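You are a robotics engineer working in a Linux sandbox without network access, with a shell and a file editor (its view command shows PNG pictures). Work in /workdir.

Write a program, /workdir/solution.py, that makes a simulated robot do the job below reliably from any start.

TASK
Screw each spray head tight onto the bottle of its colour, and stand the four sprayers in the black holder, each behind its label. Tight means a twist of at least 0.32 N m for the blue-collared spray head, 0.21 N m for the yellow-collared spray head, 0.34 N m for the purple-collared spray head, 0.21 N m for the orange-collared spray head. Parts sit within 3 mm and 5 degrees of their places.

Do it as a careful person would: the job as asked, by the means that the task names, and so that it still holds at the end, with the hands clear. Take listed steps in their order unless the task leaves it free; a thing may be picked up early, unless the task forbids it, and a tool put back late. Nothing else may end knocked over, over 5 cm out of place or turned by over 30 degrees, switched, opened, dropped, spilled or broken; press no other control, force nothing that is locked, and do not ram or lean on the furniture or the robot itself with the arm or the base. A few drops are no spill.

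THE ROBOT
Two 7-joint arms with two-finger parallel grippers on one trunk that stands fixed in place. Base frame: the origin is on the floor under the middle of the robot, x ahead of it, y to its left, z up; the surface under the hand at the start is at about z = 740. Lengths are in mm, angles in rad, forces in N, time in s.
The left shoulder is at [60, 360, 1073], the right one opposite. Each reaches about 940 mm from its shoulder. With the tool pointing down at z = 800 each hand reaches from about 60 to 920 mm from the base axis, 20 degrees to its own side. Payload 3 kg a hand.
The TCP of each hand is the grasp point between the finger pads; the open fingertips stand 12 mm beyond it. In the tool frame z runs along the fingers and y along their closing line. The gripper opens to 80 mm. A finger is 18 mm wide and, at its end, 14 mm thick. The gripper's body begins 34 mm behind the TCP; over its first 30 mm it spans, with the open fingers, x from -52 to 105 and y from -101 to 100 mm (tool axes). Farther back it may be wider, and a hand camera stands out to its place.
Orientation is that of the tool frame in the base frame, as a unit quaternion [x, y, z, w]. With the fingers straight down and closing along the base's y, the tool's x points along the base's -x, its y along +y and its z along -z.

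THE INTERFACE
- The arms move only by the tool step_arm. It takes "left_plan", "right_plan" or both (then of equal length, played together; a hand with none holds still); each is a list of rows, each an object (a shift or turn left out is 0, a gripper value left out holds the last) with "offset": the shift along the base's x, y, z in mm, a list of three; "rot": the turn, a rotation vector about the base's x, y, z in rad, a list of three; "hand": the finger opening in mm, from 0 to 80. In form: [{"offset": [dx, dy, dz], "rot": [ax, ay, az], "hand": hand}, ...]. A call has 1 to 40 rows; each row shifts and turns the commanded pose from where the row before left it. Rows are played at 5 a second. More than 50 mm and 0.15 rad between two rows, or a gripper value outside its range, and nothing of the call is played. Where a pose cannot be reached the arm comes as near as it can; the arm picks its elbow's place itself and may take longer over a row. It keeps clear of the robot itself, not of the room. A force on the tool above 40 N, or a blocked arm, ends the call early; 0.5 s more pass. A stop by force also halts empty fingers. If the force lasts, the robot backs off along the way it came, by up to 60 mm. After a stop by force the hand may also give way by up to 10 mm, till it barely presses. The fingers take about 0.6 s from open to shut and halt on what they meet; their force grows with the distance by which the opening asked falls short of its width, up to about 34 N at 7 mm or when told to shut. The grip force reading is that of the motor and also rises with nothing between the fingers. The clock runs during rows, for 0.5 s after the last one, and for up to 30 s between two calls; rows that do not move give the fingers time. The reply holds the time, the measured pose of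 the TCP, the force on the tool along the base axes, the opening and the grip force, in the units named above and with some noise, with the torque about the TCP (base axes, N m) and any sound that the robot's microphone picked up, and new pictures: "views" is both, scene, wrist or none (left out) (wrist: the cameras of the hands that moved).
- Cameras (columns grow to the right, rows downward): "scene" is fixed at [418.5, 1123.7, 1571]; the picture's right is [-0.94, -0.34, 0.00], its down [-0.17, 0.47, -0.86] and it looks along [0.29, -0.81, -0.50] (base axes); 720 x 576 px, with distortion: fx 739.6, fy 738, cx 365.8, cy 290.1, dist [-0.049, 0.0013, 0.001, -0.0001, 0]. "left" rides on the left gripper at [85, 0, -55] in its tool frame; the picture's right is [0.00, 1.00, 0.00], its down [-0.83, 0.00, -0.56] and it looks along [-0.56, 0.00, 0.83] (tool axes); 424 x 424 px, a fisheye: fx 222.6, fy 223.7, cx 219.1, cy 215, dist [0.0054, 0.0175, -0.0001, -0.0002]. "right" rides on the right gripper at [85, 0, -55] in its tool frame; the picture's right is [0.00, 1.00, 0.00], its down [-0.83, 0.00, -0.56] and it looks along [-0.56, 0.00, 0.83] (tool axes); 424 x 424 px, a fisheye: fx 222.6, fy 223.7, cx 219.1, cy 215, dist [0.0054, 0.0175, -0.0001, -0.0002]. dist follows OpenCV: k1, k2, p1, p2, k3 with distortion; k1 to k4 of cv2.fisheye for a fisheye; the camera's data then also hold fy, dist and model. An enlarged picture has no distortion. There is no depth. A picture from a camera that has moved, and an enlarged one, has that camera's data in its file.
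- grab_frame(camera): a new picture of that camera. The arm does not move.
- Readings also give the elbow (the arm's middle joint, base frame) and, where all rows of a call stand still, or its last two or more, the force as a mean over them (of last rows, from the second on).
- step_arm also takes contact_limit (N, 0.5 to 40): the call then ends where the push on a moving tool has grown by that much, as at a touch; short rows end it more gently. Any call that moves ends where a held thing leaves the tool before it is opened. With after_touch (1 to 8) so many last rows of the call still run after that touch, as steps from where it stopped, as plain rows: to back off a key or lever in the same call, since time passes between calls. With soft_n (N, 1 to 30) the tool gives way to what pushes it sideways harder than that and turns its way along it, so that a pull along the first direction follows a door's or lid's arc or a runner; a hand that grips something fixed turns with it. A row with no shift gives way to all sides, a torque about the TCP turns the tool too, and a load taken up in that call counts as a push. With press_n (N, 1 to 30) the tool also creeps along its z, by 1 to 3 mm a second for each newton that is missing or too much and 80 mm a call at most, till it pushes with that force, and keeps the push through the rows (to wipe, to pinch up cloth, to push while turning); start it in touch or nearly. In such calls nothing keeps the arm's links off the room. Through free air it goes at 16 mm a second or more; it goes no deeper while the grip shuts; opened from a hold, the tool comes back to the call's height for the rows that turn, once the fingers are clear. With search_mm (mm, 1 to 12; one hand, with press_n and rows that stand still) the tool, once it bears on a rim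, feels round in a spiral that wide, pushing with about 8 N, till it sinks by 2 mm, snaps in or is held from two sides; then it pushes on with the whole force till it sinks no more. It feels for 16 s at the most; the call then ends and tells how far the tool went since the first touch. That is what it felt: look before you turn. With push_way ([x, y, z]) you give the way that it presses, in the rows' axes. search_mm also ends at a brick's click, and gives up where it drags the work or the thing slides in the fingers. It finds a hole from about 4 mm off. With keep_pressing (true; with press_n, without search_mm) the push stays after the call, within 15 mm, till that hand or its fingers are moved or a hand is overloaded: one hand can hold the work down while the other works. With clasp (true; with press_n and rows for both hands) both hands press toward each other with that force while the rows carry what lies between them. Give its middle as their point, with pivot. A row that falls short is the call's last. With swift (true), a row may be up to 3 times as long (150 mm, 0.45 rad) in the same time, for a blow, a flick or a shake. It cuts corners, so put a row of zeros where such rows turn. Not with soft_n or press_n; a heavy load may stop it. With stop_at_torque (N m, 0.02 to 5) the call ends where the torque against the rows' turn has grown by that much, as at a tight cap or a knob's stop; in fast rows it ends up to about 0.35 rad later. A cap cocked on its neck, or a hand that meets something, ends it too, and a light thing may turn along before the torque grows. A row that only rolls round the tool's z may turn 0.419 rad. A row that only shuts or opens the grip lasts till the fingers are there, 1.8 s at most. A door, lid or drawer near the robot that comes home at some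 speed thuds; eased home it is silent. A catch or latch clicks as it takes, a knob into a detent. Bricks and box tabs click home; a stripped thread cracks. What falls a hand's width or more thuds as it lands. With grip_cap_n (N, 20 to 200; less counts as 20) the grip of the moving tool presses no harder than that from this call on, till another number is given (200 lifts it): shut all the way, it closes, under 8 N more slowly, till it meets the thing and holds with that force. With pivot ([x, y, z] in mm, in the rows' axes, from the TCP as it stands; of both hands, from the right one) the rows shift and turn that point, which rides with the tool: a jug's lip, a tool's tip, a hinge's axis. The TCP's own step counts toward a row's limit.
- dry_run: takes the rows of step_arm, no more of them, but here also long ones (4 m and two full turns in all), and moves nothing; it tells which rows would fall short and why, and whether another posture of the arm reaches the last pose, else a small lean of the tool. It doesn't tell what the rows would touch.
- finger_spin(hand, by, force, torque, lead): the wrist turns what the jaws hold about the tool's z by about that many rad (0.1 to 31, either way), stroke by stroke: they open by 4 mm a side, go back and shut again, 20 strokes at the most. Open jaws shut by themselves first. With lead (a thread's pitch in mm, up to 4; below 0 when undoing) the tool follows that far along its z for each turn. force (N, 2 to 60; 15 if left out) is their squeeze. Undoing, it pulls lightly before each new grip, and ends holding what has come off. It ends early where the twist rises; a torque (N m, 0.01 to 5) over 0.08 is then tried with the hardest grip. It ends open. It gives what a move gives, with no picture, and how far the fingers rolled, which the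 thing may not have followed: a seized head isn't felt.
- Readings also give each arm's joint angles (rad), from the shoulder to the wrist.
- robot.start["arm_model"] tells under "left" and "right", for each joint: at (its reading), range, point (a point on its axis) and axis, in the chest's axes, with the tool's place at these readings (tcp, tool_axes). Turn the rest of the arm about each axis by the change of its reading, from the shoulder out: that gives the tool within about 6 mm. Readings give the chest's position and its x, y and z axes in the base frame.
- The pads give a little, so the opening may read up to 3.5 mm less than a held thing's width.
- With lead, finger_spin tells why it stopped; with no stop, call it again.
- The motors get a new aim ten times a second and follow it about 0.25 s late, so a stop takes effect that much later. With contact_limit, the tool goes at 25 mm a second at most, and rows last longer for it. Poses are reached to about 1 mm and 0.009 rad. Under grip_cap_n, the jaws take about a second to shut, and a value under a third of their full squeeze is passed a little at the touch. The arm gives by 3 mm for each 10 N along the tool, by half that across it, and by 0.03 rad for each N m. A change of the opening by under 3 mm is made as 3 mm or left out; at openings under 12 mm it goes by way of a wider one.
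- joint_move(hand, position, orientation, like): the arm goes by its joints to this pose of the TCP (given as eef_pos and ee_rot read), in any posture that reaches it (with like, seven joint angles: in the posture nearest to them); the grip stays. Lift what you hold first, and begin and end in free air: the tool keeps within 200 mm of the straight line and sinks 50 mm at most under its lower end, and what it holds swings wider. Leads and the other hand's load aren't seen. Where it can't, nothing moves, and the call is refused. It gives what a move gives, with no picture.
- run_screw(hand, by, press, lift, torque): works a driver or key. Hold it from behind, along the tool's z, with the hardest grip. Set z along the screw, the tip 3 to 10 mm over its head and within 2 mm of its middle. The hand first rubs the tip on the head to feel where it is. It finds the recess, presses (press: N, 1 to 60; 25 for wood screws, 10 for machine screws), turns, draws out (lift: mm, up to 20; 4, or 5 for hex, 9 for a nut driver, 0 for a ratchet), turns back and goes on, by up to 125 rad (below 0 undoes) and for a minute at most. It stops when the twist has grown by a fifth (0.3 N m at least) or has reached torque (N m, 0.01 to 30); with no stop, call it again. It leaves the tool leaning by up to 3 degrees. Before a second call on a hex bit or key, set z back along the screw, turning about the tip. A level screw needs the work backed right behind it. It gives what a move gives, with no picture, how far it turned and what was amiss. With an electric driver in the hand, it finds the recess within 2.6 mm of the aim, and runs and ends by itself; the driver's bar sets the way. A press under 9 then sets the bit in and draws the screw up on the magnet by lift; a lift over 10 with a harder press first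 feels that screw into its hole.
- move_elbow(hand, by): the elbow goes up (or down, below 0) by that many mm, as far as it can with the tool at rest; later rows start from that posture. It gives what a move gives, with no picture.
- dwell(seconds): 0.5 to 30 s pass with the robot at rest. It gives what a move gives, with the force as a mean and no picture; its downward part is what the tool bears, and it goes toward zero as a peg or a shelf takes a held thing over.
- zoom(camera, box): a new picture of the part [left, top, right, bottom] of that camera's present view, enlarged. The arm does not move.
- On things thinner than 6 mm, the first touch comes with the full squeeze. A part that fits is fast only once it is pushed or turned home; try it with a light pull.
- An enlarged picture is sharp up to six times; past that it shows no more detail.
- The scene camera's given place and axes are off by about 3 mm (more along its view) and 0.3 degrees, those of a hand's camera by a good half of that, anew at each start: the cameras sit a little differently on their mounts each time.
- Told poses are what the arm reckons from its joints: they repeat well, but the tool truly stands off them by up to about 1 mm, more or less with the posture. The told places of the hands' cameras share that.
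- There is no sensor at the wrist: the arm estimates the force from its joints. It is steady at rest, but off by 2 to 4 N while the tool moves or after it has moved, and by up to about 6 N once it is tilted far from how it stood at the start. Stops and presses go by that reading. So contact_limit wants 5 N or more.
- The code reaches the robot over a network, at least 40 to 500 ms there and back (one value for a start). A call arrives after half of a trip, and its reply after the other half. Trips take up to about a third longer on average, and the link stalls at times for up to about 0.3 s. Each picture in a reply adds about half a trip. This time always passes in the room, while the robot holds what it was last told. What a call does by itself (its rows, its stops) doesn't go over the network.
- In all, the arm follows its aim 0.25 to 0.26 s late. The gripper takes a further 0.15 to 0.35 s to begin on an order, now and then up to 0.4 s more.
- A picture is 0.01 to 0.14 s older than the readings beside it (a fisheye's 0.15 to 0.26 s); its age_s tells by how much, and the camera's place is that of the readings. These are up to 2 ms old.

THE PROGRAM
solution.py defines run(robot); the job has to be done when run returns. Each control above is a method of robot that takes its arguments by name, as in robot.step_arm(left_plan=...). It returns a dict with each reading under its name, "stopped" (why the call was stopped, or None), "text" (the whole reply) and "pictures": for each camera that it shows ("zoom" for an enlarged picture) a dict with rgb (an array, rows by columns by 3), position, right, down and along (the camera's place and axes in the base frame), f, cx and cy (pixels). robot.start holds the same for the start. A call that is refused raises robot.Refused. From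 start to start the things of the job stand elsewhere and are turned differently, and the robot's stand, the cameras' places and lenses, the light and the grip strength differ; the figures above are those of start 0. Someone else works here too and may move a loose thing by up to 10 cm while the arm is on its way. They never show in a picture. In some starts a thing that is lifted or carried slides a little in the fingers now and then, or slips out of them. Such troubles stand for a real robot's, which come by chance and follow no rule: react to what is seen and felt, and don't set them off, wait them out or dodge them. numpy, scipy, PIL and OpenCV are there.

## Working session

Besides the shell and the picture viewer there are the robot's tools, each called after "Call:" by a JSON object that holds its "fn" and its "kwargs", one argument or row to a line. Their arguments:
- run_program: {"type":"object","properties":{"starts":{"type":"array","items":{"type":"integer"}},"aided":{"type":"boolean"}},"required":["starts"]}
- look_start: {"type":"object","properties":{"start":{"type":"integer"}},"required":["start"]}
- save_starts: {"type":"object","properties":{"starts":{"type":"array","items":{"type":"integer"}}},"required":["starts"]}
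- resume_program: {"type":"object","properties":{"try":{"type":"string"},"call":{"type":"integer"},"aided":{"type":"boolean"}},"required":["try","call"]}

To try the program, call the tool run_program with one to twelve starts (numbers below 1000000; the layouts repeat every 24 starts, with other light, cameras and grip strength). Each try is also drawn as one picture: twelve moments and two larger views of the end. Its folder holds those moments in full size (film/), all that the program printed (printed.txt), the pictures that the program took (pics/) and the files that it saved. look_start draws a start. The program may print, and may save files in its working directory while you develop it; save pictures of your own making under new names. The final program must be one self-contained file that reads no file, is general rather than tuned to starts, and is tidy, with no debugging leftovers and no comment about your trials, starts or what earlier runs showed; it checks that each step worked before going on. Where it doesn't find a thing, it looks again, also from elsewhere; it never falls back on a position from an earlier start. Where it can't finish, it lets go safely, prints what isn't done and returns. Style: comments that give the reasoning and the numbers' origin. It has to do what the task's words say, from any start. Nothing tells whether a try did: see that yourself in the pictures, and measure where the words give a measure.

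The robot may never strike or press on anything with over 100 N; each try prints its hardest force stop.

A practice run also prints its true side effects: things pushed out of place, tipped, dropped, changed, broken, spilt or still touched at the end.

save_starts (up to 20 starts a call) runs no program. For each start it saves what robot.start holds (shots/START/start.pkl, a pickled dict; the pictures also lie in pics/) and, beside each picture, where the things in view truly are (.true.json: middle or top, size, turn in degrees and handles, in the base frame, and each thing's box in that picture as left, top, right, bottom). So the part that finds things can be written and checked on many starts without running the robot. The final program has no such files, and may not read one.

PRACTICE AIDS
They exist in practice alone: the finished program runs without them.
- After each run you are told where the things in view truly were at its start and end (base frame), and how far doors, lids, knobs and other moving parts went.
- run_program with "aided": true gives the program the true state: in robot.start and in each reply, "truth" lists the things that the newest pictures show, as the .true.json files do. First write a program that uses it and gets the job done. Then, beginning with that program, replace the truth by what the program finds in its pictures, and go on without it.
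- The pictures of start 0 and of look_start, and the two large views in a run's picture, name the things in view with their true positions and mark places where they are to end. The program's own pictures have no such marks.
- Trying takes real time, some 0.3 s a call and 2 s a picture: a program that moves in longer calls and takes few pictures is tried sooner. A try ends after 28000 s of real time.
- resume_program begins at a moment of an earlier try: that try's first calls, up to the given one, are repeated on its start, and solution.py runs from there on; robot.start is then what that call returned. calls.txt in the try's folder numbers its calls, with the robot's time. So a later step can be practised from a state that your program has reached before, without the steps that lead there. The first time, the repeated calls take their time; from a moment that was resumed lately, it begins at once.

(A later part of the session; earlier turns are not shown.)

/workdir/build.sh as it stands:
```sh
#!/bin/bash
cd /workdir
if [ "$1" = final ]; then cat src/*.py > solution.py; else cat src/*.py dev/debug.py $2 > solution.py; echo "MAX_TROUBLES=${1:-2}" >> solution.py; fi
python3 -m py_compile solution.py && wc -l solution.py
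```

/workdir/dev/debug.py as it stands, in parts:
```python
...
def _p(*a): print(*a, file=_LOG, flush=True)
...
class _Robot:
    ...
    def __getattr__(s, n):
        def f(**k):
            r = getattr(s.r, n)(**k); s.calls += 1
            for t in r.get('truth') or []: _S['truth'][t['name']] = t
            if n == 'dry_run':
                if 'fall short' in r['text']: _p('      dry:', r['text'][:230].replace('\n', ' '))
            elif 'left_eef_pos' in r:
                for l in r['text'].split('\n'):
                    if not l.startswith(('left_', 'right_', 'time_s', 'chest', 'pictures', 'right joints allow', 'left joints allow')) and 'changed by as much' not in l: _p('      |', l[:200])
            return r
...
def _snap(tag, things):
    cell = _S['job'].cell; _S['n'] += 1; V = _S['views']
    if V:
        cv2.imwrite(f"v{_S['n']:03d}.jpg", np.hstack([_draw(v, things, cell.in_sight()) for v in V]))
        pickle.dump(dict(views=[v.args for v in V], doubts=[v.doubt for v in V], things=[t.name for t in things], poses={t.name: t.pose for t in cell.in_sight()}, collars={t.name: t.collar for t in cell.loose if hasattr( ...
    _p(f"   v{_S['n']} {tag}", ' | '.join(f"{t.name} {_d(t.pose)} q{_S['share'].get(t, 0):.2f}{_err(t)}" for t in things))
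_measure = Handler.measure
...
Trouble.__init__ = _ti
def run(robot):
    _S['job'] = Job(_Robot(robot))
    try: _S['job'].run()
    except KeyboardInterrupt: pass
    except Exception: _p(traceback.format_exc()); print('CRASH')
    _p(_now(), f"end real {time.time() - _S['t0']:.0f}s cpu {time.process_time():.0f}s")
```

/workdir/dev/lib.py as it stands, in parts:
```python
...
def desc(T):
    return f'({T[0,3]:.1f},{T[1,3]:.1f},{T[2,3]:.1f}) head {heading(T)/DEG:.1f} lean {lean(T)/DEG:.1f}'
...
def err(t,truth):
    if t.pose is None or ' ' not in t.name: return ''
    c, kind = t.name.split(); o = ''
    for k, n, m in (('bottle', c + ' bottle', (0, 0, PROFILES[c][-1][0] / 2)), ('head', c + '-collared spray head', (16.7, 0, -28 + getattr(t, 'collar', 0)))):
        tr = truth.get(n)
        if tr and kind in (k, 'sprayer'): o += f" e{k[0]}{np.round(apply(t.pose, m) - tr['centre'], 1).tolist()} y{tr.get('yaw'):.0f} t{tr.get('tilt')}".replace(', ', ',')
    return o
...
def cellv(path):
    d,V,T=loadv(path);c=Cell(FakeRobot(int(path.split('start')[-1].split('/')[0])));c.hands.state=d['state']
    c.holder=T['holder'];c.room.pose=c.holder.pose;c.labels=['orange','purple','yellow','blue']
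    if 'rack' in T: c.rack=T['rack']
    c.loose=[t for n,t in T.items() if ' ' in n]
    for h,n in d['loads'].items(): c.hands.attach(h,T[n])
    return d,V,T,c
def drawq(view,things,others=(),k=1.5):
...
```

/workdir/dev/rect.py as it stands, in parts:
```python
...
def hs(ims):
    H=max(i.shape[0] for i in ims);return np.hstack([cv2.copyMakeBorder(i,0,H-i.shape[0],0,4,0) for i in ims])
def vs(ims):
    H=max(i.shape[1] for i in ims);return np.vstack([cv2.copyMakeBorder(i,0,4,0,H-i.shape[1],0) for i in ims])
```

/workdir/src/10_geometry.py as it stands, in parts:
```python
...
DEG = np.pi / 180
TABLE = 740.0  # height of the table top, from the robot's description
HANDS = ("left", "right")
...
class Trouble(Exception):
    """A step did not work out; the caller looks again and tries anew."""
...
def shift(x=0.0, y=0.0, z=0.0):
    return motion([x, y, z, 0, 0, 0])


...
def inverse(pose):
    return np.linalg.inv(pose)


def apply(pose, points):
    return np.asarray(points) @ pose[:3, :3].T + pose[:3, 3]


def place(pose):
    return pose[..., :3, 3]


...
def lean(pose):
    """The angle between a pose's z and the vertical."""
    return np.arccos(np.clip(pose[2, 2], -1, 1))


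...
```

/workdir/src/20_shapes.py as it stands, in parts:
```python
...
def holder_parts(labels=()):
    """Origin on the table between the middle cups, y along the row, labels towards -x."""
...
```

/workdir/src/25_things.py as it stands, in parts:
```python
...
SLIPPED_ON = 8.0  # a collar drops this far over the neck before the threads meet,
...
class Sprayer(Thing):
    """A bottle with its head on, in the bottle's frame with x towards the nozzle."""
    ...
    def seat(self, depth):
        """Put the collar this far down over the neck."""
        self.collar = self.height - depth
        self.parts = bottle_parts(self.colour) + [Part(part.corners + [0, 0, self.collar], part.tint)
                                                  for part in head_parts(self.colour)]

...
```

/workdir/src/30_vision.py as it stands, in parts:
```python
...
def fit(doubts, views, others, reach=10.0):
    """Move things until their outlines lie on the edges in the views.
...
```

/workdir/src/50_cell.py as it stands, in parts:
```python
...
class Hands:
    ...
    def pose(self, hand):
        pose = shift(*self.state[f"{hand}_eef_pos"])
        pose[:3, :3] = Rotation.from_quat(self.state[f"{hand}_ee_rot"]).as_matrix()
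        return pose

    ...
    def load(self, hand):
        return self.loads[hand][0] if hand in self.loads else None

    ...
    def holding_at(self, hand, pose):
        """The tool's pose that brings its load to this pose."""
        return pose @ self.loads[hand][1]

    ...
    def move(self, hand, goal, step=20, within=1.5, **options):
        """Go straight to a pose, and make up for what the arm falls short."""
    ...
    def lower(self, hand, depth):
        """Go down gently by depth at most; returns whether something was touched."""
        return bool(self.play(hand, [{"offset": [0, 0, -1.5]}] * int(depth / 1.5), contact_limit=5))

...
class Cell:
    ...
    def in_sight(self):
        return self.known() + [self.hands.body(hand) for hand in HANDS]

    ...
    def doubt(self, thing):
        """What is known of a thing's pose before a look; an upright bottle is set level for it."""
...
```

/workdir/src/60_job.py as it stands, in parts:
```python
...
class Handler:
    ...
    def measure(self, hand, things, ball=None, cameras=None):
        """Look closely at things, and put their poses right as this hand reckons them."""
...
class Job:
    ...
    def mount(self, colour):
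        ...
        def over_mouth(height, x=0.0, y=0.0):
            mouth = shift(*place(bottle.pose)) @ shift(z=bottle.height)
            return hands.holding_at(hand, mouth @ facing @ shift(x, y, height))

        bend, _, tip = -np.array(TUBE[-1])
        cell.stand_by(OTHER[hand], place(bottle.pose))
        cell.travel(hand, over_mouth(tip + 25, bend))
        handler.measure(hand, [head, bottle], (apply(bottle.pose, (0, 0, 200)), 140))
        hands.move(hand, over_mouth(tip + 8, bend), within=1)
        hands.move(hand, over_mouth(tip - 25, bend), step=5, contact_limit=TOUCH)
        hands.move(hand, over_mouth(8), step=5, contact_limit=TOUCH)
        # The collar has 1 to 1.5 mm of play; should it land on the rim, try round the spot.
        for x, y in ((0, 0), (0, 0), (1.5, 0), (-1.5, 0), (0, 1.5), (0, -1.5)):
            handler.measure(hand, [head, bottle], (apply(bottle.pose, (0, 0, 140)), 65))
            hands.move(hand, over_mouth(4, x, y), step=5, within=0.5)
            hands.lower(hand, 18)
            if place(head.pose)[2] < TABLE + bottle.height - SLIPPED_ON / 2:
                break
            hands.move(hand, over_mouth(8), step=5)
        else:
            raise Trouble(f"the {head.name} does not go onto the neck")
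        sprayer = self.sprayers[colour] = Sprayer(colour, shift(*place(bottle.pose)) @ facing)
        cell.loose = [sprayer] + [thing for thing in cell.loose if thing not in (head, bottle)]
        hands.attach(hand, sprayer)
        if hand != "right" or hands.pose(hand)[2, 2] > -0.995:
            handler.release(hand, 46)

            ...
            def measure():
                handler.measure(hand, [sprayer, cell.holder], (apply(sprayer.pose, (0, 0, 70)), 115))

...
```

```bash
cd /workdir && cat > /tmp/mk.py <<'EOF'
# usage: mk.py pkl  -> prints python text restoring job state
import pickle,sys,numpy as np
d=pickle.load(open(sys.argv[1],'rb'))
from scipy.spatial.transform import Rotation
def rpose(st,h):
    T=np.eye(4);T[:3,:3]=Rotation.from_quat(st[h+'_ee_rot']).as_matrix();T[:3,3]=st[h+'_eef_pos'];return T
W={a[2]:np.array(a[1]).tolist() for a in d['views']}
C={a[2]:(rpose(d['state'],a[2])[:3,:3].T@a[5]).tolist() for a in d['views'] if len(a)>5}
W.update(d.get('white',{}));C.update(d.get('corr',{}))
print('_R=',repr(dict(poses={n:p.tolist() for n,p in d['poses'].items()},collars={k:float(v) for k,v in d['collars'].items()},loads=d['loads'],W=W,C=C,tight=d.get('tight',[]))))
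print('''
def _restore(job):
    c = job.cell; P = {n: np.array(p) for n, p in _R['poses'].items()}
    c.labels = ['orange', 'purple', 'yellow', 'blue']; c.holder.parts = holder_parts(c.labels); c.room.pose = c.holder.pose = P['holder']; c.rack.pose = P.get('rack')
    for n, z in _R['collars'].items():
        col = n.split()[0]; s = job.sprayers[col] = Sprayer(col, P.get(n)); s.seat(s.height - z); s.tight = n in _R['tight']
        c.loose = [s] + [t for t in c.loose if not t.name.startswith(col)]
    for t in c.loose: t.pose = P.get(t.name)
    for h, n in _R['loads'].items():
        t = [t for t in c.loose if t.name == n][0]; job.hands.loads[h] = t, inverse(t.pose) @ P[h]; t.pose = job.hands.pose(h) @ inverse(job.hands.loads[h][1])
    c.white.update({k: np.array(v) for k, v in _R['W'].items()}); c.corrections.update({k: np.array(v) for k, v in _R['C'].items()}); job.uncalibrated = set()
''')
EOF
cp /tmp/mk.py dev/mk.py
python3 - <<'EOF'
p='/workdir/dev/debug.py';s=open(p).read()
s=s.replace("def run(robot):\n    _S['job'] = Job(_Robot(robot))\n    try: _S['job'].run()","""def run(robot):
    r = _Robot(robot)
    if '_R' in globals(): r.start = dict(r.start, pictures={c: robot.grab_frame(camera=c)['pictures'][c] for c in (*HANDS, 'scene')})
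    for t in r.start.get('truth') or []: _S['truth'][t['name']] = t
    _S['job'] = Job(r)
    if '_R' in globals(): _restore(_S['job'])
    try: _main(_S['job']) if '_main' in globals() else _S['job'].run()""")
s=s.replace("pickle.dump(dict(views=","pickle.dump(dict(white={k: v.tolist() for k, v in cell.white.items()}, corr={k: v.tolist() for k, v in cell.corrections.items()}, tight=[t.name for t in cell.loose if getattr(t, 'tight', 0)], views=")
s=s.replace("_p(f\"   v{_S['n']} {tag}\"","_p(f\"   v{_S['n']} c{cell.robot.calls} {tag}\"")
open(p,'w').write(s)
EOF
python3 dev/mk.py runs/013_start6/v021.pkl > /tmp/r.py
cat > dev/e10.py <<'EOF'

def _main(job):
    H, h, b = job.hands, job.heads['yellow'], job.bottles['yellow']
    def rel(): return (place(h.pose) - place(b.pose) - [0, 0, b.height]).round(2)
    def meas(): job.handler.measure('right', [h, b], (apply(b.pose, (0, 0, 140)), 65))
    meas()
    for d in ((0, 0), (.8, 0), (-.8, 0), (0, .8), (0, -.8), (1.5, 0), (-1.5, 0), (0, 1.5), (0, -1.5), (1, 1), (-1, -1), (1, -1), (-1, 1), (-2.2, 0), (0, -2.2)):
        goal = H.holding_at('right', shift(*place(b.pose)) @ shift(*d, b.height + 3))
        H.move('right', goal, step=5, within=.3); r0 = rel()
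        meas(); r1 = rel()
        H.lower('right', 15); r2 = rel()
        _p('HOP', d, r0, r1, r2, round(lean(h.pose) / DEG, 1))
        H.move('right', shift(z=3 - r2[2]) @ H.pose('right'), step=5)
EOF
./build.sh 2 "/tmp/r.py dev/e10.py"
```

```text
1862 solution.py
```

Call:
{"fn": "resume_program", "kwargs": {
  "try": "013_start6",
  "call": 129,
  "aided": true
}}

```text
start 6: the program ran to its end; ended at 231 s after 41 calls; force stops 0; side effects: washed yellow head is still touched; picture: runs/017_start6/film.png
truly, at the start (base frame, mm): blue bottle middle [617.0, 81.0, 809.0], turned -81.0 degrees; yellow bottle middle [482.0, -30.0, 811.0], turned -97.0 degrees; purple bottle middle [834.0, 55.0, 809.0], turned -53.0 degrees; orange bottle middle [475.0, 104.0, 811.0], turned -23.0 degrees; blue-collared spray head middle [713.0, -485.0, 839.0], turned -90.0 degrees; yellow-collared spray head middle [503.0, -485.0, 839.0], turned -90.0 degrees; purple-collared spray head middle [573.0, -485.0, 839.0], turned -90.0 degrees; orange-collared spray head middle [643.0, -485.0, 839.0], turned -90.0 degrees; yellow trigger middle [503.0, -457.0, 885.0], turned to -0.0 degrees (shut 0.0, open 20.0); purple trigger middle [573.0, -457.0, 885.0], turned to -0.0 degrees (shut 0.0, open 20.0); orange trigger middle [643.0, -457.0, 885.0], turned to -0.0 degrees (shut 0.0, open 20.0); blue trigger middle [713.0, -457.0, 885.0], turned to -0.0 degrees (shut 0.0, open 20.0)
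truly, at the end (base frame, mm): blue bottle middle [617.0, 81.0, 809.0], turned -81.0 degrees; yellow bottle middle [459.0, -281.0, 837.0], turned -104.0 degrees; purple bottle middle [834.0, 55.0, 809.0], turned -53.0 degrees; orange bottle middle [475.0, 104.0, 811.0], turned -23.0 degrees; blue-collared spray head middle [713.0, -485.0, 839.0], turned -90.0 degrees; yellow-collared spray head middle [475.0, -280.0, 872.0], turned -178.0 degrees; purple-collared spray head middle [573.0, -485.0, 839.0], turned -90.0 degrees; orange-collared spray head middle [643.0, -485.0, 839.0], turned -90.0 degrees; yellow trigger middle [503.0, -279.0, 919.0], turned to -0.0 degrees (shut 0.0, open 20.0); purple trigger middle [573.0, -457.0, 885.0], turned to -0.0 degrees (shut 0.0, open 20.0); orange trigger middle [643.0, -457.0, 885.0], turned to -0.0 degrees (shut 0.0, open 20.0); blue trigger middle [713.0, -457.0, 885.0], turned to -0.0 degrees (shut 0.0, open 20.0)
truly, parts that move: yellow trigger turns from 0 (shut) to 20 (open) degrees: -0 at the start, -0 to -0 on the way, -0 at the end; purple trigger turns from 0 (shut) to 20 (open) degrees: -0 at the start, -0 to -0 on the way, -0 at the end; orange trigger turns from 0 (shut) to 20 (open) degrees: -0 at the start, -0 to -0 on the way, -0 at the end; blue trigger turns from 0 (shut) to 20 (open) degrees: -0 at the start, -0 to -0 on the way, -0 at the end
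CRASH
```

```bash
cd /workdir && grep -E "HOP|Trace|Error|end" runs/017_start6/trace.txt; grep " v" runs/017_start6/trace.txt | cut -c1-190 | head -8
```

```text
HOP (0, 0) [-0.14  0.21  2.93] [-0.08  0.33  3.25] [ 0.12  0.43 -7.25] 0.6
HOP (0.8, 0) [0.42 0.34 3.25] [-1.17  0.84 -3.33] [ -0.57   0.34 -13.43] 0.3
HOP (-0.8, 0) [-0.88  0.26  3.27] [-0.53  1.66 -1.97] [ -1.28   0.95 -16.95] 0.5
HOP (0, 0.8) [-0.03  1.04  3.73] [-0.44  1.34 -0.23] [ -0.04   1.34 -15.23] 0.2
Traceback (most recent call last):
[230s c38] end real 78s cpu 3s
   v1 c2 r yellow head (457.3,-276.4,150.3) a-2 l1.2 q0.95 eh[-1.5,0.1,1.7] y178 t2 | yellow bottle (455.8,-277.8,-0.1) a66 l0.0 q0.97 eb[-1.2,0.2,0.1] y-105 t0
   v2 c7 r yellow head (455.5,-277.7,145.6) a-0 l0.5 q0.94 eh[-2.0,-0.6,1.5] y-179 t1 | yellow bottle (455.6,-278.0,-0.1) a67 l0.0 q0.98 eb[-1.4,-0.0,0.1] y-105 t0
   v3 c14 r yellow head (458.8,-277.6,139.4) a0 l0.3 q0.88 eh[1.3,-0.5,-4.7] y-179 t1 | yellow bottle (459.9,-278.4,0.2) a65 l0.0 q0.79 eb[1.9,-0.4,-10.5] y-105 t1
   v4 c22 r yellow head (461.1,-278.4,140.8) a-1 l0.3 q0.89 eh[3.9,-0.7,-10.1] y-179 t1 | yellow bottle (461.7,-280.0,0.3) a65 l0.0 q0.71 eb[3.7,-2.1,-16.5] y-106 t1
   v5 c30 r yellow head (462.9,-279.4,142.6) a-1 l0.2 q0.82 eh[4.6,-1.6,-13.4] y-179 t1 | yellow bottle (463.3,-280.7,0.3) a66 l0.0 q0.67 eb[5.3,-2.7,-22.4] y-105 t1
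   v6 c38 r yellow head (463.3,-281.6,145.8) a-0 l0.2 q0.83 eh[4.9,-1.7,-14.3] y-178 t1 | yellow bottle (463.3,-280.7,0.3) a66 l0.0 q0.60 eb[4.3,0.3,-25.4] y-104 t1
```

```bash
cd /workdir && cat > dev/e10.py <<'EOF'

def _main(job):
    H, h, b = job.hands, job.heads['yellow'], job.bottles['yellow']
    def rel(): return (place(h.pose) - place(b.pose) - [0, 0, b.height]).round(2)
    def meas(): job.handler.measure('right', [h, b], (apply(b.pose, (0, 0, 140)), 65))
    meas()
    for r in (2.1, 1.6, 1.2, .8, .4):
      for a in (180, 270, 90, 0, 225, 135, 315, 45):
        d = r * np.array([np.cos(a * DEG), np.sin(a * DEG)])
        goal = H.holding_at('right', shift(*place(b.pose)) @ shift(*d, b.height + 3))
        H.move('right', goal, step=5, within=.3); r0 = rel()
        H.lower('right', 15); r1 = rel()
        meas(); r2 = rel()
        _p('HOP', r, a, r0, r1, r2, round(lean(h.pose) / DEG, 1))
        if r1[2] < -3: return
        H.move('right', shift(z=3 - r2[2]) @ H.pose('right'), step=5)
EOF
./build.sh 2 "/tmp/r.py dev/e10.py"
```

```text
1865 solution.py
```

Call:
{"fn": "resume_program", "kwargs": {
  "try": "013_start6",
  "call": 129,
  "aided": true
}}

```text
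start 6: the program ran to its end; ended at 329 s after 130 calls; force stops 0; side effects: washed yellow head is still touched; picture: runs/018_start6/film.png
truly, at the start (base frame, mm): blue bottle middle [617.0, 81.0, 809.0], turned -81.0 degrees; yellow bottle middle [482.0, -30.0, 811.0], turned -97.0 degrees; purple bottle middle [834.0, 55.0, 809.0], turned -53.0 degrees; orange bottle middle [475.0, 104.0, 811.0], turned -23.0 degrees; blue-collared spray head middle [713.0, -485.0, 839.0], turned -90.0 degrees; yellow-collared spray head middle [503.0, -485.0, 839.0], turned -90.0 degrees; purple-collared spray head middle [573.0, -485.0, 839.0], turned -90.0 degrees; orange-collared spray head middle [643.0, -485.0, 839.0], turned -90.0 degrees; yellow trigger middle [503.0, -457.0, 885.0], turned to -0.0 degrees (shut 0.0, open 20.0); purple trigger middle [573.0, -457.0, 885.0], turned to -0.0 degrees (shut 0.0, open 20.0); orange trigger middle [643.0, -457.0, 885.0], turned to -0.0 degrees (shut 0.0, open 20.0); blue trigger middle [713.0, -457.0, 885.0], turned to -0.0 degrees (shut 0.0, open 20.0)
truly, at the end (base frame, mm): blue bottle middle [617.0, 81.0, 809.0], turned -81.0 degrees; yellow bottle middle [458.0, -277.0, 812.0], turned -105.0 degrees; purple bottle middle [834.0, 55.0, 809.0], turned -53.0 degrees; orange bottle middle [475.0, 104.0, 811.0], turned -23.0 degrees; blue-collared spray head middle [713.0, -485.0, 839.0], turned -90.0 degrees; yellow-collared spray head middle [475.0, -277.0, 846.0], turned -177.0 degrees; purple-collared spray head middle [573.0, -485.0, 839.0], turned -90.0 degrees; orange-collared spray head middle [643.0, -485.0, 839.0], turned -90.0 degrees; yellow trigger middle [503.0, -276.0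, 893.0], turned to -0.0 degrees (shut 0.0, open 20.0); purple trigger middle [573.0, -457.0, 885.0], turned to -0.0 degrees (shut 0.0, open 20.0); orange trigger middle [643.0, -457.0, 885.0], turned to -0.0 degrees (shut 0.0, open 20.0); blue trigger middle [713.0, -457.0, 885.0], turned to -0.0 degrees (shut 0.0, open 20.0)
truly, parts that move: yellow trigger turns from 0 (shut) to 20 (open) degrees: -0 at the start, -0 to -0 on the way, -0 at the end; purple trigger turns from 0 (shut) to 20 (open) degrees: -0 at the start, -0 to -0 on the way, -0 at the end; orange trigger turns from 0 (shut) to 20 (open) degrees: -0 at the start, -0 to -0 on the way, -0 at the end; blue trigger turns from 0 (shut) to 20 (open) degrees: -0 at the start, -0 to -0 on the way, -0 at the end
```

```bash
cd /workdir && grep -E "HOP|Trace|Error|end" runs/018_start6/trace.txt
```

```text
HOP 2.1 180 [-2.73 -0.04  3.23] [-2.43  0.17 -0.07] [-2.38  0.06  0.18] 0.3
HOP 2.1 270 [ 0.72 -1.19  2.28] [ 0.22 -1.99  0.38] [ 0.12 -1.58  0.52] 0.4
HOP 2.1 90 [0.32 2.22 3.32] [0.12 2.42 0.62] [-0.33  2.2   0.45] 0.3
HOP 2.1 0 [ 2.48 -0.11  3.45] [2.88 0.09 0.35] [2.65 0.07 0.28] 0.4
HOP 2.1 225 [-1.85 -1.27  3.17] [-1.95 -1.27  0.07] [-1.9  -1.13  0.06] 0.3
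HOP 2.1 135 [-1.9   2.23  2.86] [-1.5   1.93  0.26] [-1.64  1.9   0.27] 0.1
HOP 2.1 315 [ 2.57 -1.74  3.27] [ 2.57 -1.65  0.47] [ 2.25 -1.74  0.38] 0.4
HOP 2.1 45 [1.84 1.   3.58] [2.14 1.   0.18] [1.93 0.87 0.16] 0.2
HOP 1.6 180 [-1.77  0.18  3.06] [-1.36  0.18  0.16] [-1.26  0.36  0.21] 0.1
HOP 1.6 270 [-0.07 -1.68  3.61] [ 0.23 -1.18 -0.19] [-0.09 -1.57  0.08] 0.2
HOP 1.6 90 [0.32 1.33 2.88] [-0.18  1.53  0.38] [-0.2   1.79  0.12] 0.3
HOP 1.6 0 [1.4  0.39 2.12] [1.9  0.49 0.22] [1.58 0.47 0.33] 0.1
HOP 1.6 225 [-0.52 -1.72  2.33] [-0.62 -1.52  0.13] [-0.63 -1.58  0.18] 0.2
HOP 1.6 135 [-1.33  1.22  3.28] [-1.33  1.22  0.48] [-1.2   1.27  0.28] 0.3
HOP 1.6 315 [ 1.6  -1.93  2.28] [ 1.7  -1.73  0.38] [ 1.41 -1.7   0.46] 0.3
HOP 1.6 45 [0.91 0.8  2.76] [1.31 0.9  0.36] [1.07 0.87 0.32] 0.1
HOP 1.2 180 [-1.13  0.27  3.52] [-1.13  0.17  0.22] [-1.03  0.11  0.2 ] 0.2
HOP 1.2 270 [-0.64 -0.79  2.71] [-0.34 -0.39 -7.09] [-1.15 -1.91 -7.51] 0.3
[328s c127] end real 214s cpu 4s
```

```bash
cd /workdir && python3 - <<'EOF'
p='src/60_job.py';s=open(p).read()
a=s.index('        # The collar has 1 to 1.5 mm');b=s.index('        else:\n            raise Trouble(f"the {head.name} does not go')
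s=s[:a]+'''        # The collar has under 1 mm of play, about what the arm misses by, and sliding it on the rim
        # would drag the light bottle along. So it hops, on a spiral round where the neck is seen.
        for hop in range(16):
            handler.measure(hand, [head, bottle], (apply(bottle.pose, (0, 0, 140)), 65))
            x, y = 0.4 * max(hop - 1, 0) ** 0.5 * np.array([np.cos(2.4 * hop), np.sin(2.4 * hop)])
            hands.move(hand, over_mouth(2.5, x, y), step=5, within=0.35)
            hands.lower(hand, 15)
            if place(head.pose)[2] < TABLE + bottle.height - SLIPPED_ON / 2:
                break
'''+s[b:]
open(p,'w').write(s)
EOF
./build.sh 3
```

```text
1837 solution.py
```

Call:
{"fn": "run_program", "kwargs": {
  "starts": [3,6],
  "aided": true
}}

```text
start 3: the program ran to its end; ended at 852 s after 514 calls; force stops 0; side effects: none; picture: runs/019_start3/film.png
truly, at the start (base frame, mm): blue bottle middle [714.0, 294.0, 809.0], turned -97.0 degrees; yellow bottle middle [543.0, 99.0, 811.0], turned -127.0 degrees; purple bottle middle [937.0, 274.0, 809.0], turned -46.0 degrees; orange bottle middle [593.0, 265.0, 811.0], turned 175.0 degrees; blue-collared spray head middle [813.0, -285.0, 839.0], turned -90.0 degrees; yellow-collared spray head middle [603.0, -285.0, 839.0], turned -90.0 degrees; purple-collared spray head middle [673.0, -285.0, 839.0], turned -90.0 degrees; orange-collared spray head middle [743.0, -285.0, 839.0], turned -90.0 degrees; purple trigger middle [673.0, -257.0, 885.0], turned to -0.0 degrees (shut 0.0, open 20.0); yellow trigger middle [603.0, -257.0, 885.0], turned to -0.0 degrees (shut 0.0, open 20.0); orange trigger middle [743.0, -257.0, 885.0], turned to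 -0.0 degrees (shut 0.0, open 20.0); blue trigger middle [813.0, -257.0, 885.0], turned to -0.0 degrees (shut 0.0, open 20.0)
truly, at the end (base frame, mm): blue bottle middle [561.0, -76.0, 809.0], turned -153.0 degrees; yellow bottle middle [770.0, 64.0, 815.0], turned 173.0 degrees; purple bottle middle [937.0, 274.0, 809.0], turned -46.0 degrees; orange bottle middle [769.0, -140.0, 815.0], turned 73.0 degrees; blue-collared spray head middle [813.0, -285.0, 839.0], turned -90.0 degrees; yellow-collared spray head middle [781.0, 52.0, 846.0], turned 133.0 degrees; purple-collared spray head middle [673.0, -285.0, 839.0], turned -90.0 degrees; orange-collared spray head middle [773.0, -157.0, 846.0], turned 105.0 degrees; purple trigger middle [673.0, -257.0, 885.0], turned to -0.0 degrees (shut 0.0, open 20.0); orange trigger middle [780.0, -184.0, 892.0], turned to -0.0 degrees (shut 0.0, open 20.0); yellow trigger middle [801.0, 31.0, 892.0], turned to -0.0 degrees (shut 0.0, open 20.0); blue trigger middle [813.0, -257.0, 885.0], turned to -0.0 degrees (shut 0.0, open 20.0)
truly, parts that move: purple trigger turns from 0 (shut) to 20 (open) degrees: -0 at the start, -0 to -0 on the way, -0 at the end; yellow trigger turns from 0 (shut) to 20 (open) degrees: -0 at the start, -0 to -0 on the way, -0 at the end; orange trigger turns from 0 (shut) to 20 (open) degrees: -0 at the start, -0 to -0 on the way, -0 at the end; blue trigger turns from 0 (shut) to 20 (open) degrees: -0 at the start, -0 to -0 on the way, -0 at the end
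Looking again: the orange sprayer does not stand in the middle of its cup
Looking again: the orange sprayer does not stand in the middle of its cup
Looking again: the orange sprayer does not stand in the middle of its cup

start 6: the program ran to its end; ended at 944 s after 529 calls; force stops 0; side effects: none; picture: runs/019_start6/film.png
truly, at the start (base frame, mm): blue bottle middle [617.0, 81.0, 809.0], turned -81.0 degrees; yellow bottle middle [482.0, -30.0, 811.0], turned -97.0 degrees; purple bottle middle [834.0, 55.0, 809.0], turned -53.0 degrees; orange bottle middle [475.0, 104.0, 811.0], turned -23.0 degrees; blue-collared spray head middle [713.0, -485.0, 839.0], turned -90.0 degrees; yellow-collared spray head middle [503.0, -485.0, 839.0], turned -90.0 degrees; purple-collared spray head middle [573.0, -485.0, 839.0], turned -90.0 degrees; orange-collared spray head middle [643.0, -485.0, 839.0], turned -90.0 degrees; yellow trigger middle [503.0, -457.0, 885.0], turned to -0.0 degrees (shut 0.0, open 20.0); purple trigger middle [573.0, -457.0, 885.0], turned to -0.0 degrees (shut 0.0, open 20.0); orange trigger middle [643.0, -457.0, 885.0], turned to -0.0 degrees (shut 0.0, open 20.0); blue trigger middle [713.0, -457.0, 885.0], turned to -0.0 degrees (shut 0.0, open 20.0)
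truly, at the end (base frame, mm): blue bottle middle [463.0, -278.0, 809.0], turned -113.0 degrees; yellow bottle middle [670.0, -136.0, 815.0], turned 146.0 degrees; purple bottle middle [668.0, -236.0, 813.0], turned -160.0 degrees; orange bottle middle [668.0, -338.0, 815.0], turned 168.0 degrees; blue-collared spray head middle [717.0, -502.0, 842.0], turned -93.0 degrees; yellow-collared spray head middle [678.0, -151.0, 846.0], turned 119.0 degrees; purple-collared spray head middle [672.0, -253.0, 843.0], turned 105.0 degrees; orange-collared spray head middle [668.0, -355.0, 846.0], turned 88.0 degrees; yellow trigger middle [692.0, -175.0, 892.0], turned to -0.0 degrees (shut 0.0, open 20.0); purple trigger middle [680.0, -280.0, 889.0], turned to -0.0 degrees (shut 0.0, open 20.0); orange trigger middle [667.0, -384.0, 892.0], turned to -0.0 degrees (shut 0.0, open 20.0); blue trigger middle [714.0, -455.0, 870.0], turned to -0.0 degrees (shut 0.0, open 20.0)
truly, parts that move: yellow trigger turns from 0 (shut) to 20 (open) degrees: -0 at the start, -0 to -0 on the way, -0 at the end; purple trigger turns from 0 (shut) to 20 (open) degrees: -0 at the start, -0 to -0 on the way, -0 at the end; orange trigger turns from 0 (shut) to 20 (open) degrees: -0 at the start, -0 to -0 on the way, -0 at the end; blue trigger turns from 0 (shut) to 20 (open) degrees: -0 at the start, -0 to -0 on the way, -0 at the end
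Looking again: the orange bottle slipped out of the left hand
Looking again: the blue head slipped out of the right hand
Not done: the blue sprayer
```

```bash
cd /workdir; cat > dev/t.sh <<'EOF'
#!/bin/bash
# brief trace
grep -vE " tw |press |^   grip|find True" /workdir/runs/$1/trace.txt | sed -E 's/ (yellow|orange|blue|purple) (bottle|head|sprayer) \(/ \2(/g; s/ y-?[0-9]+ t0//g' | cut -c1-${2:-170}
EOF
chmod +x dev/t.sh; dev/t.sh 019_start3 | awk '/shelve|TROUBLE|DONE|holder|lower|end real|\|   |dry|slow/' | cut -c1-190 | head -70
```

```text
   rack (710.6,-303.6,0.0) a1 l0.0 holder (767.4,10.6,-0.2) a-0 l0.0 ['orange', 'purple', 'yellow', 'blue']
   lower True r [554.9,-82.2,140.7] w26.0 F[-0.5,-1.8,1.7] (558.2,-79.1,-1.7) a150 l0.2
   lower True r [554.5,-81.8,185.0] w14.3 F[0.5,-1.9,4.1] (554.8,-82.0,136.2) a0 l0.3
[246s c153] shelve yellow sprayer
   v21 c169 l sprayer(767.6,60.1,46.9) a-44 l0.3 q0.98 eb[-0.6,-0.5,-0.9] eh[-0.6,0.1,-0.5] | holder (768.3,12.1,-0.3) a0 l0.0 q0.78
   v22 c173 l sprayer(767.9,60.6,7.1) a-45 l0.8 q0.95 eb[-0.9,-1.4,-1.6] eh[0.0,0.3,-1.2] | holder (768.3,12.8,-0.4) a0 l0.1 q0.81
   lower True l [769.1,62.5,187.3] w14.3 F[0.1,0.0,1.3] (768.1,62.9,2.7) a-45 l0.2
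   v23 c181 l sprayer(769.2,62.8,2.9) a-46 l0.0 q0.95 eb[-0.8,-1.2,-0.8] eh[-0.2,-1.2,-0.6] | holder (768.6,12.2,-0.5) a0 l0.1 q0.80
   DONE yellow sprayer off 1.08
   lower True l [561.2,-73.5,141.4] w26.2 F[0.1,-1.2,0.4] (559.6,-78.0,-1.9) a60 l0.4
   lower True r [559.9,-77.6,185.4] w14.3 F[-0.5,-1.3,2.1] (560.8,-78.0,136.0) a-0 l0.2
[492s c280] shelve orange sprayer
   v35 c291 r sprayer(769.9,-137.6,46.1) a-75 l0.3 q0.92 eb[1.0,-1.9,-1.7] eh[1.4,-1.2,-1.5] | holder (768.0,11.2,-0.5) a0 l0.1 q0.87
   v36 c295 r sprayer(762.3,-128.3,7.7) a-73 l5.7 q0.83 eb[-2.2,3.6,-2.4] y74 t1 eh[0.1,1.0,-3.9] y106 t1 | holder (768.1,11.5,-0.5) a-0 l0.1 q0.90
   lower True r [764.2,-132.5,188.0] w14.3 F[-0.4,-0.1,2.7] (768.4,-139.3,4.3) a-75 l0.3
   v37 c302 r sprayer(767.6,-140.8,2.9) a-76 l0.0 q0.88 eb[0.6,-0.8,-0.8] eh[0.6,-0.0,-0.6] | holder (768.0,11.2,-0.5) a0 l0.1 q0.96
   v39 c313 r sprayer(763.4,-130.8,7.3) a-77 l4.0 q0.86 eb[-2.0,3.0,-0.6] eh[-1.0,1.9,-1.5] | holder (768.2,11.5,-0.5) a-0 l0.1 q0.89
   lower True r [766.6,-135.9,187.0] w14.3 F[-2.0,-1.0,2.1] (768.3,-140.2,4.1) a-76 l0.4
   v40 c321 r sprayer(768.9,-141.6,3.0) a-76 l0.0 q0.88 eb[-0.1,-1.6,-0.8] eh[-0.1,-0.8,-0.5] | holder (768.1,11.1,-0.5) a0 l0.0 q0.94
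   v42 c330 r sprayer(761.7,-131.3,7.8) a-77 l4.3 q0.87 eb[-2.1,2.4,-1.2] eh[-1.0,1.3,-2.2] | holder (767.9,11.5,-0.5) a0 l0.0 q0.89
   lower True r [766.2,-134.8,187.0] w14.3 F[-0.5,-1.6,1.7] (769.0,-139.2,3.8) a-76 l0.4
   v43 c338 r sprayer(768.7,-141.3,3.0) a-76 l0.0 q0.89 eb[0.7,-1.4,-0.8] eh[0.7,-0.6,-0.5] | holder (768.1,11.1,-0.5) a0 l0.0 q0.94
[574s c338] TROUBLE the orange sprayer does not stand in the middle of its cup < _run_code <module> run run make shelve
[625s c373] shelve orange sprayer
   v47 c386 r sprayer(762.6,-130.2,6.9) a-76 l4.5 q0.84 eb[-1.5,3.1,-1.1] eh[-1.2,0.8,-2.2] | holder (768.4,11.4,-0.5) a-0 l0.0 q0.87
   lower True r [766.0,-135.8,187.2] w14.3 F[-2.9,-1.3,2.9] (769.1,-139.2,3.9) a-75 l0.3
   v48 c393 r sprayer(768.7,-142.0,3.0) a-75 l0.0 q0.89 eb[0.7,-1.0,-0.8] eh[-0.1,-1.2,-0.5] | holder (768.2,11.0,-0.5) a0 l0.1 q0.95
   v50 c402 r sprayer(763.0,-131.4,7.1) a-75 l4.3 q0.86 eb[-2.2,2.1,-1.8] eh[-0.8,1.0,-1.8] | holder (768.0,11.2,-0.5) a0 l0.1 q0.87
   lower True r [765.6,-136.5,186.2] w14.3 F[-2.7,-0.8,3.1] (768.5,-140.5,3.5) a-75 l0.4
   v51 c410 r sprayer(768.5,-141.5,3.0) a-75 l0.0 q0.89 eb[0.5,-0.5,-0.8] eh[-0.2,-0.6,-0.5] | holder (767.9,11.3,-0.5) a0 l0.1 q0.94
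   v53 c419 r sprayer(762.0,-130.1,6.9) a-76 l4.5 q0.86 eb[-2.0,3.2,-1.1] eh[-1.5,1.0,-2.1] | holder (767.9,11.5,-0.5) a-0 l0.1 q0.84
   lower True r [765.9,-136.8,186.8] w14.3 F[-2.0,-1.2,2.1] (768.5,-140.6,3.8) a-75 l0.4
   v54 c427 r sprayer(768.6,-141.9,3.0) a-75 l0.0 q0.89 eb[0.6,-0.9,-0.8] eh[0.0,-1.1,-0.5] | holder (768.1,10.9,-0.5) a0 l0.1 q0.94
[711s c427] TROUBLE the orange sprayer does not stand in the middle of its cup < _run_code <module> run run make shelve
[722s c434] shelve orange sprayer
   v56 c445 r sprayer(762.6,-130.5,6.9) a-75 l4.5 q0.86 eb[-2.4,2.9,-1.1] eh[-0.9,0.7,-2.2] | holder (768.0,11.4,-0.5) a0 l0.1 q0.90
   lower True r [765.4,-135.4,186.6] w14.3 F[-1.5,-1.2,1.5] (768.4,-139.0,3.9) a-75 l0.4
   v57 c452 r sprayer(768.7,-141.5,2.9) a-75 l0.0 q0.89 eb[0.7,-0.5,-0.8] eh[0.0,-0.6,-0.6] | holder (768.2,11.0,-0.5) a0 l0.1 q0.95
   v59 c461 r sprayer(763.0,-130.6,6.9) a-75 l4.2 q0.87 eb[-2.2,3.0,-1.1] eh[-1.7,0.9,-2.1] | holder (767.9,11.5,-0.5) a0 l0.1 q0.88
   lower True r [765.4,-135.9,187.1] w14.3 F[-2.2,-1.1,0.0] (768.3,-139.2,4.0) a-75 l0.3
   v60 c468 r sprayer(768.4,-141.8,2.9) a-75 l0.0 q0.88 eb[0.4,-0.8,-0.8] eh[-0.3,-1.0,-0.6] | holder (767.9,11.0,-0.4) a0 l0.1 q0.90
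   v62 c477 r sprayer(762.7,-131.5,7.0) a-75 l4.3 q0.85 eb[-2.6,2.0,-1.0] eh[-1.2,0.8,-2.0] | holder (767.8,11.1,-0.4) a0 l0.1 q0.86
   lower True r [765.9,-136.0,186.8] w14.3 F[-0.7,-1.1,0.8] (769.1,-139.1,3.7) a-75 l0.4
   v63 c485 r sprayer(769.0,-141.2,2.9) a-75 l0.0 q0.89 eb[0.0,-1.2,-0.8] eh[0.3,-0.4,-0.6] | holder (768.0,11.1,-0.4) a0 l0.1 q0.94
[797s c485] TROUBLE the orange sprayer does not stand in the middle of its cup < _run_code <module> run run make shelve
   lower True l [559.0,-78.0,138.2] w26.4 F[1.1,2.1,0.4] (558.3,-79.8,-1.0) a-120 l0.2
[850s c514] TROUBLE the blue bottle is not where it was < run make stand_for_work transfer set_down measure
[850s c514] end real 963s cpu 80s
```

```bash
cd /workdir && grep -E "^\[|DONE|\| [a-z]+ [a-z]+ [a-z]|dry|slow" runs/019_start6/trace.txt | cut -c1-200; tail -12 runs/019_start6/trace.txt | cut -c1-200
```

```text
[0s c0] back_off
[0s c0] survey
[9s c29] stand_for_work yellow bottle
[64s c47] mount yellow
[122s c83] screw yellow sprayer
[228s c133] shelve yellow sprayer
   DONE yellow sprayer off 1.46
[271s c160] stand_for_work orange bottle
      | stopped in row 12 (left hand): the held thing left the tool; the commanded pose is now the measured one
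[298s c172] TROUBLE the orange bottle slipped out of the left hand < stand_for_work transfer set_down travel follow play
[298s c172] back_off
[301s c174] survey
[312s c184] stand_for_work orange bottle
[355s c202] mount orange
[405s c229] screw orange sprayer
[515s c282] shelve orange sprayer
   DONE orange sprayer off 0.74
[607s c343] stand_for_work blue bottle
[654s c365] mount blue
      | stopped in row 5 (right hand): the held thing left the tool; the commanded pose is now the measured one
[677s c377] TROUBLE the blue head slipped out of the right hand < mount fetch lift move follow play
[677s c377] back_off
[677s c377] survey
[686s c396] stand_for_work purple bottle
[739s c416] mount purple
[791s c444] screw purple sprayer
[905s c501] shelve purple sprayer
   DONE purple sprayer off 1.19
[943s c529] end real 1052s cpu 59s
      tw 0.82 r0.38 l-1.27 w14.6 60.8 F[0.8, -1.1, -1.8] [-147.0, 118.0]
      tw 0.89 r0.47 l-1.3 w15.2 60.8 F[0.1, -1.2, -1.9] [-147.0, 118.0]
      tw 0.98 r0.55 l-1.42 w15.8 60.7 F[-0.4, -0.4, -1.9] [-147.0, 118.0]
[905s c501] shelve purple sprayer
   v61 c508 r purple sprayer (468.0,-154.8,-0.1) a-61 l0.0 q0.78 eb[1.0,-0.8,0.7] y-145 t0 eh[0.2,-0.3,0.4] y119 t0
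   grip purple sprayer r [467.6,-154.7,179.5] w14.4 F[0.4,-1.5,-0.9] tilt 30 [2.4, -0.2, -1.8, 2.4, -0.9, 1.0, -0.8]
   v62 c517 r purple sprayer (670.0,-237.4,47.3) a-76 l0.3 q0.75 eb[0.6,-1.5,0.1] y-160 t0 eh[0.6,-0.7,0.8] y105 t0 | holder (668.8,-188.5,-0.1) a-0 l0.0 q0.72
   v63 c521 r purple sprayer (667.3,-237.2,7.2) a-75 l0.5 q0.81 eb[0.7,-0.7,-0.0] y-160 t1 eh[0.2,-0.1,0.6] y105 t1 | holder (668.9,-188.6,-0.2) a-0 l0.0 q0.78
   lower True r [668.7,-238.6,183.4] w14.4 F[0.5,0.2,-0.1] (668.5,-236.4,3.3) a-75 l0.6
   v64 c529 r purple sprayer (668.1,-237.0,3.0) a-75 l0.0 q0.84 eb[0.1,-1.0,-0.2] y-160 t0 eh[0.4,-0.2,-0.5] y105 t0 | holder (668.3,-188.2,-0.3) a-0 l0.0 q0.82
   DONE purple sprayer off 1.19
[943s c529] end real 1052s cpu 59s
```

```bash
cd /workdir && tail -5 runs/019_start3/trace.txt | cut -c1-200; grep -A6 "TROUBLE" runs/019_start6/trace.txt | cut -c1-170; cat > dev/q.py <<'EOF'
# q.py run n n n : refit and draw matched/unmatched
exec(open('/workdir/dev/lib.py').read())
ims=[];run=None;K=1.1
for a in sys.argv[1:]:
    if 'start' in a: run=a;continue
    if a[0]=='k': K=float(a[1:]);continue
    d,V,T,c=cellv(f'/workdir/runs/{run}/v{int(a):03d}.pkl');th=[T[x] for x in d['things'] if x in T]
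    if th:
        r=fit({t:c.doubt(t) for t in th},V,c.in_sight(),15)
        print(a,' | '.join(f"{t.name} {desc(t.pose)} q{r[t]:.2f}{err(t,d['truth'])}" for t in th))
    ims+=[drawq(v,th,c.in_sight(),k=K*424/v.size[1]) for v in V]
cv2.imwrite('/workdir/pics/m.jpg',vs([hs(ims[i:i+3]) for i in range(0,len(ims),3)]))
EOF
sed -i "/print('  ',view.camera,t.name,tint/d" dev/lib.py; python3 dev/q.py 019_start3 36 37 $(ls runs/019_start3/v*.pkl | tail -1 | sed 's/.*v0*//;s/.pkl//')
```

```text
   v65 c507 l blue bottle (556.4,-81.1,10.8) a-120 l1.0 q0.84 eb[-1.7,-2.3,-1.4] y-153 t0
   lower True l [559.0,-78.0,138.2] w26.4 F[1.1,2.1,0.4] (558.3,-79.8,-1.0) a-120 l0.2
[850s c514] TROUBLE the blue bottle is not where it was < run make stand_for_work transfer set_down measure
   v66 c514 l blue bottle (558.3,-79.8,-1.0) a-120 l0.2 q0.56 eb[-2.6,-3.5,-0.2] y-153 t0
[850s c514] end real 963s cpu 80s
[298s c172] TROUBLE the orange bottle slipped out of the left hand < stand_for_work transfer set_down travel follow play
[298s c172] back_off
[301s c174] survey
   v25 c184 find True orange bottle (468.7,-0.5,-0.0) a-156 l0.0 q0.19 eb[-0.3,0.5,0.2] y-42 t0
[312s c184] stand_for_work orange bottle
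   v26 c190 l orange bottle (470.3,-1.1,-0.0) a-152 l0.0 q0.95 eb[1.3,-0.1,0.2] y-42 t0
   grip orange bottle l [470.1,-0.8,140.6] w25.9 F[-0.6,-0.1,-0.5] tilt 0 [1.2, 0.3, -0.4, 2.2, 0.2, 0.6, -2.4]
--
[677s c377] TROUBLE the blue head slipped out of the right hand < mount fetch lift move follow play
[677s c377] back_off
[677s c377] survey
   v50 c396 find True blue head (712.6,-503.6,135.2) a87 l27.9 q0.16 eh[-1.2,0.4,0.8] y-93 t28
[686s c396] stand_for_work purple bottle
   v51 c401 l purple bottle (833.7,54.2,-0.2) a31 l0.0 q0.97 eb[-0.3,-0.8,0.5] y-53 t0
   grip purple bottle l [834.3,54.2,136.9] w25.7 F[0.0,0.2,-0.3] tilt 20 [0.6, 1.0, -0.4, 1.1, 0.3, 0.7, 0.1]
36 orange sprayer (761.6,-126.8,747.8) head -73.8 lean 6.6 q0.82 eb[-2.3,4.1,-2.4] y74 t1 eh[0.2,1.1,-4.3] y106 t1 | holder (768.2,11.5,739.5) head -0.0 lean 0.1 q0.90
37 orange sprayer (767.6,-140.8,742.9) head -76.1 lean 0.0 q0.88 eb[0.6,-0.8,-0.8] y71 t0 eh[0.6,-0.0,-0.6] y104 t0 | holder (768.0,11.2,739.5) head 0.0 lean 0.1 q0.96
66 blue bottle (560.8,-76.7,739.9) head -118.8 lean 0.0 q0.56 eb[-0.3,-0.7,0.7] y-153 t0
```

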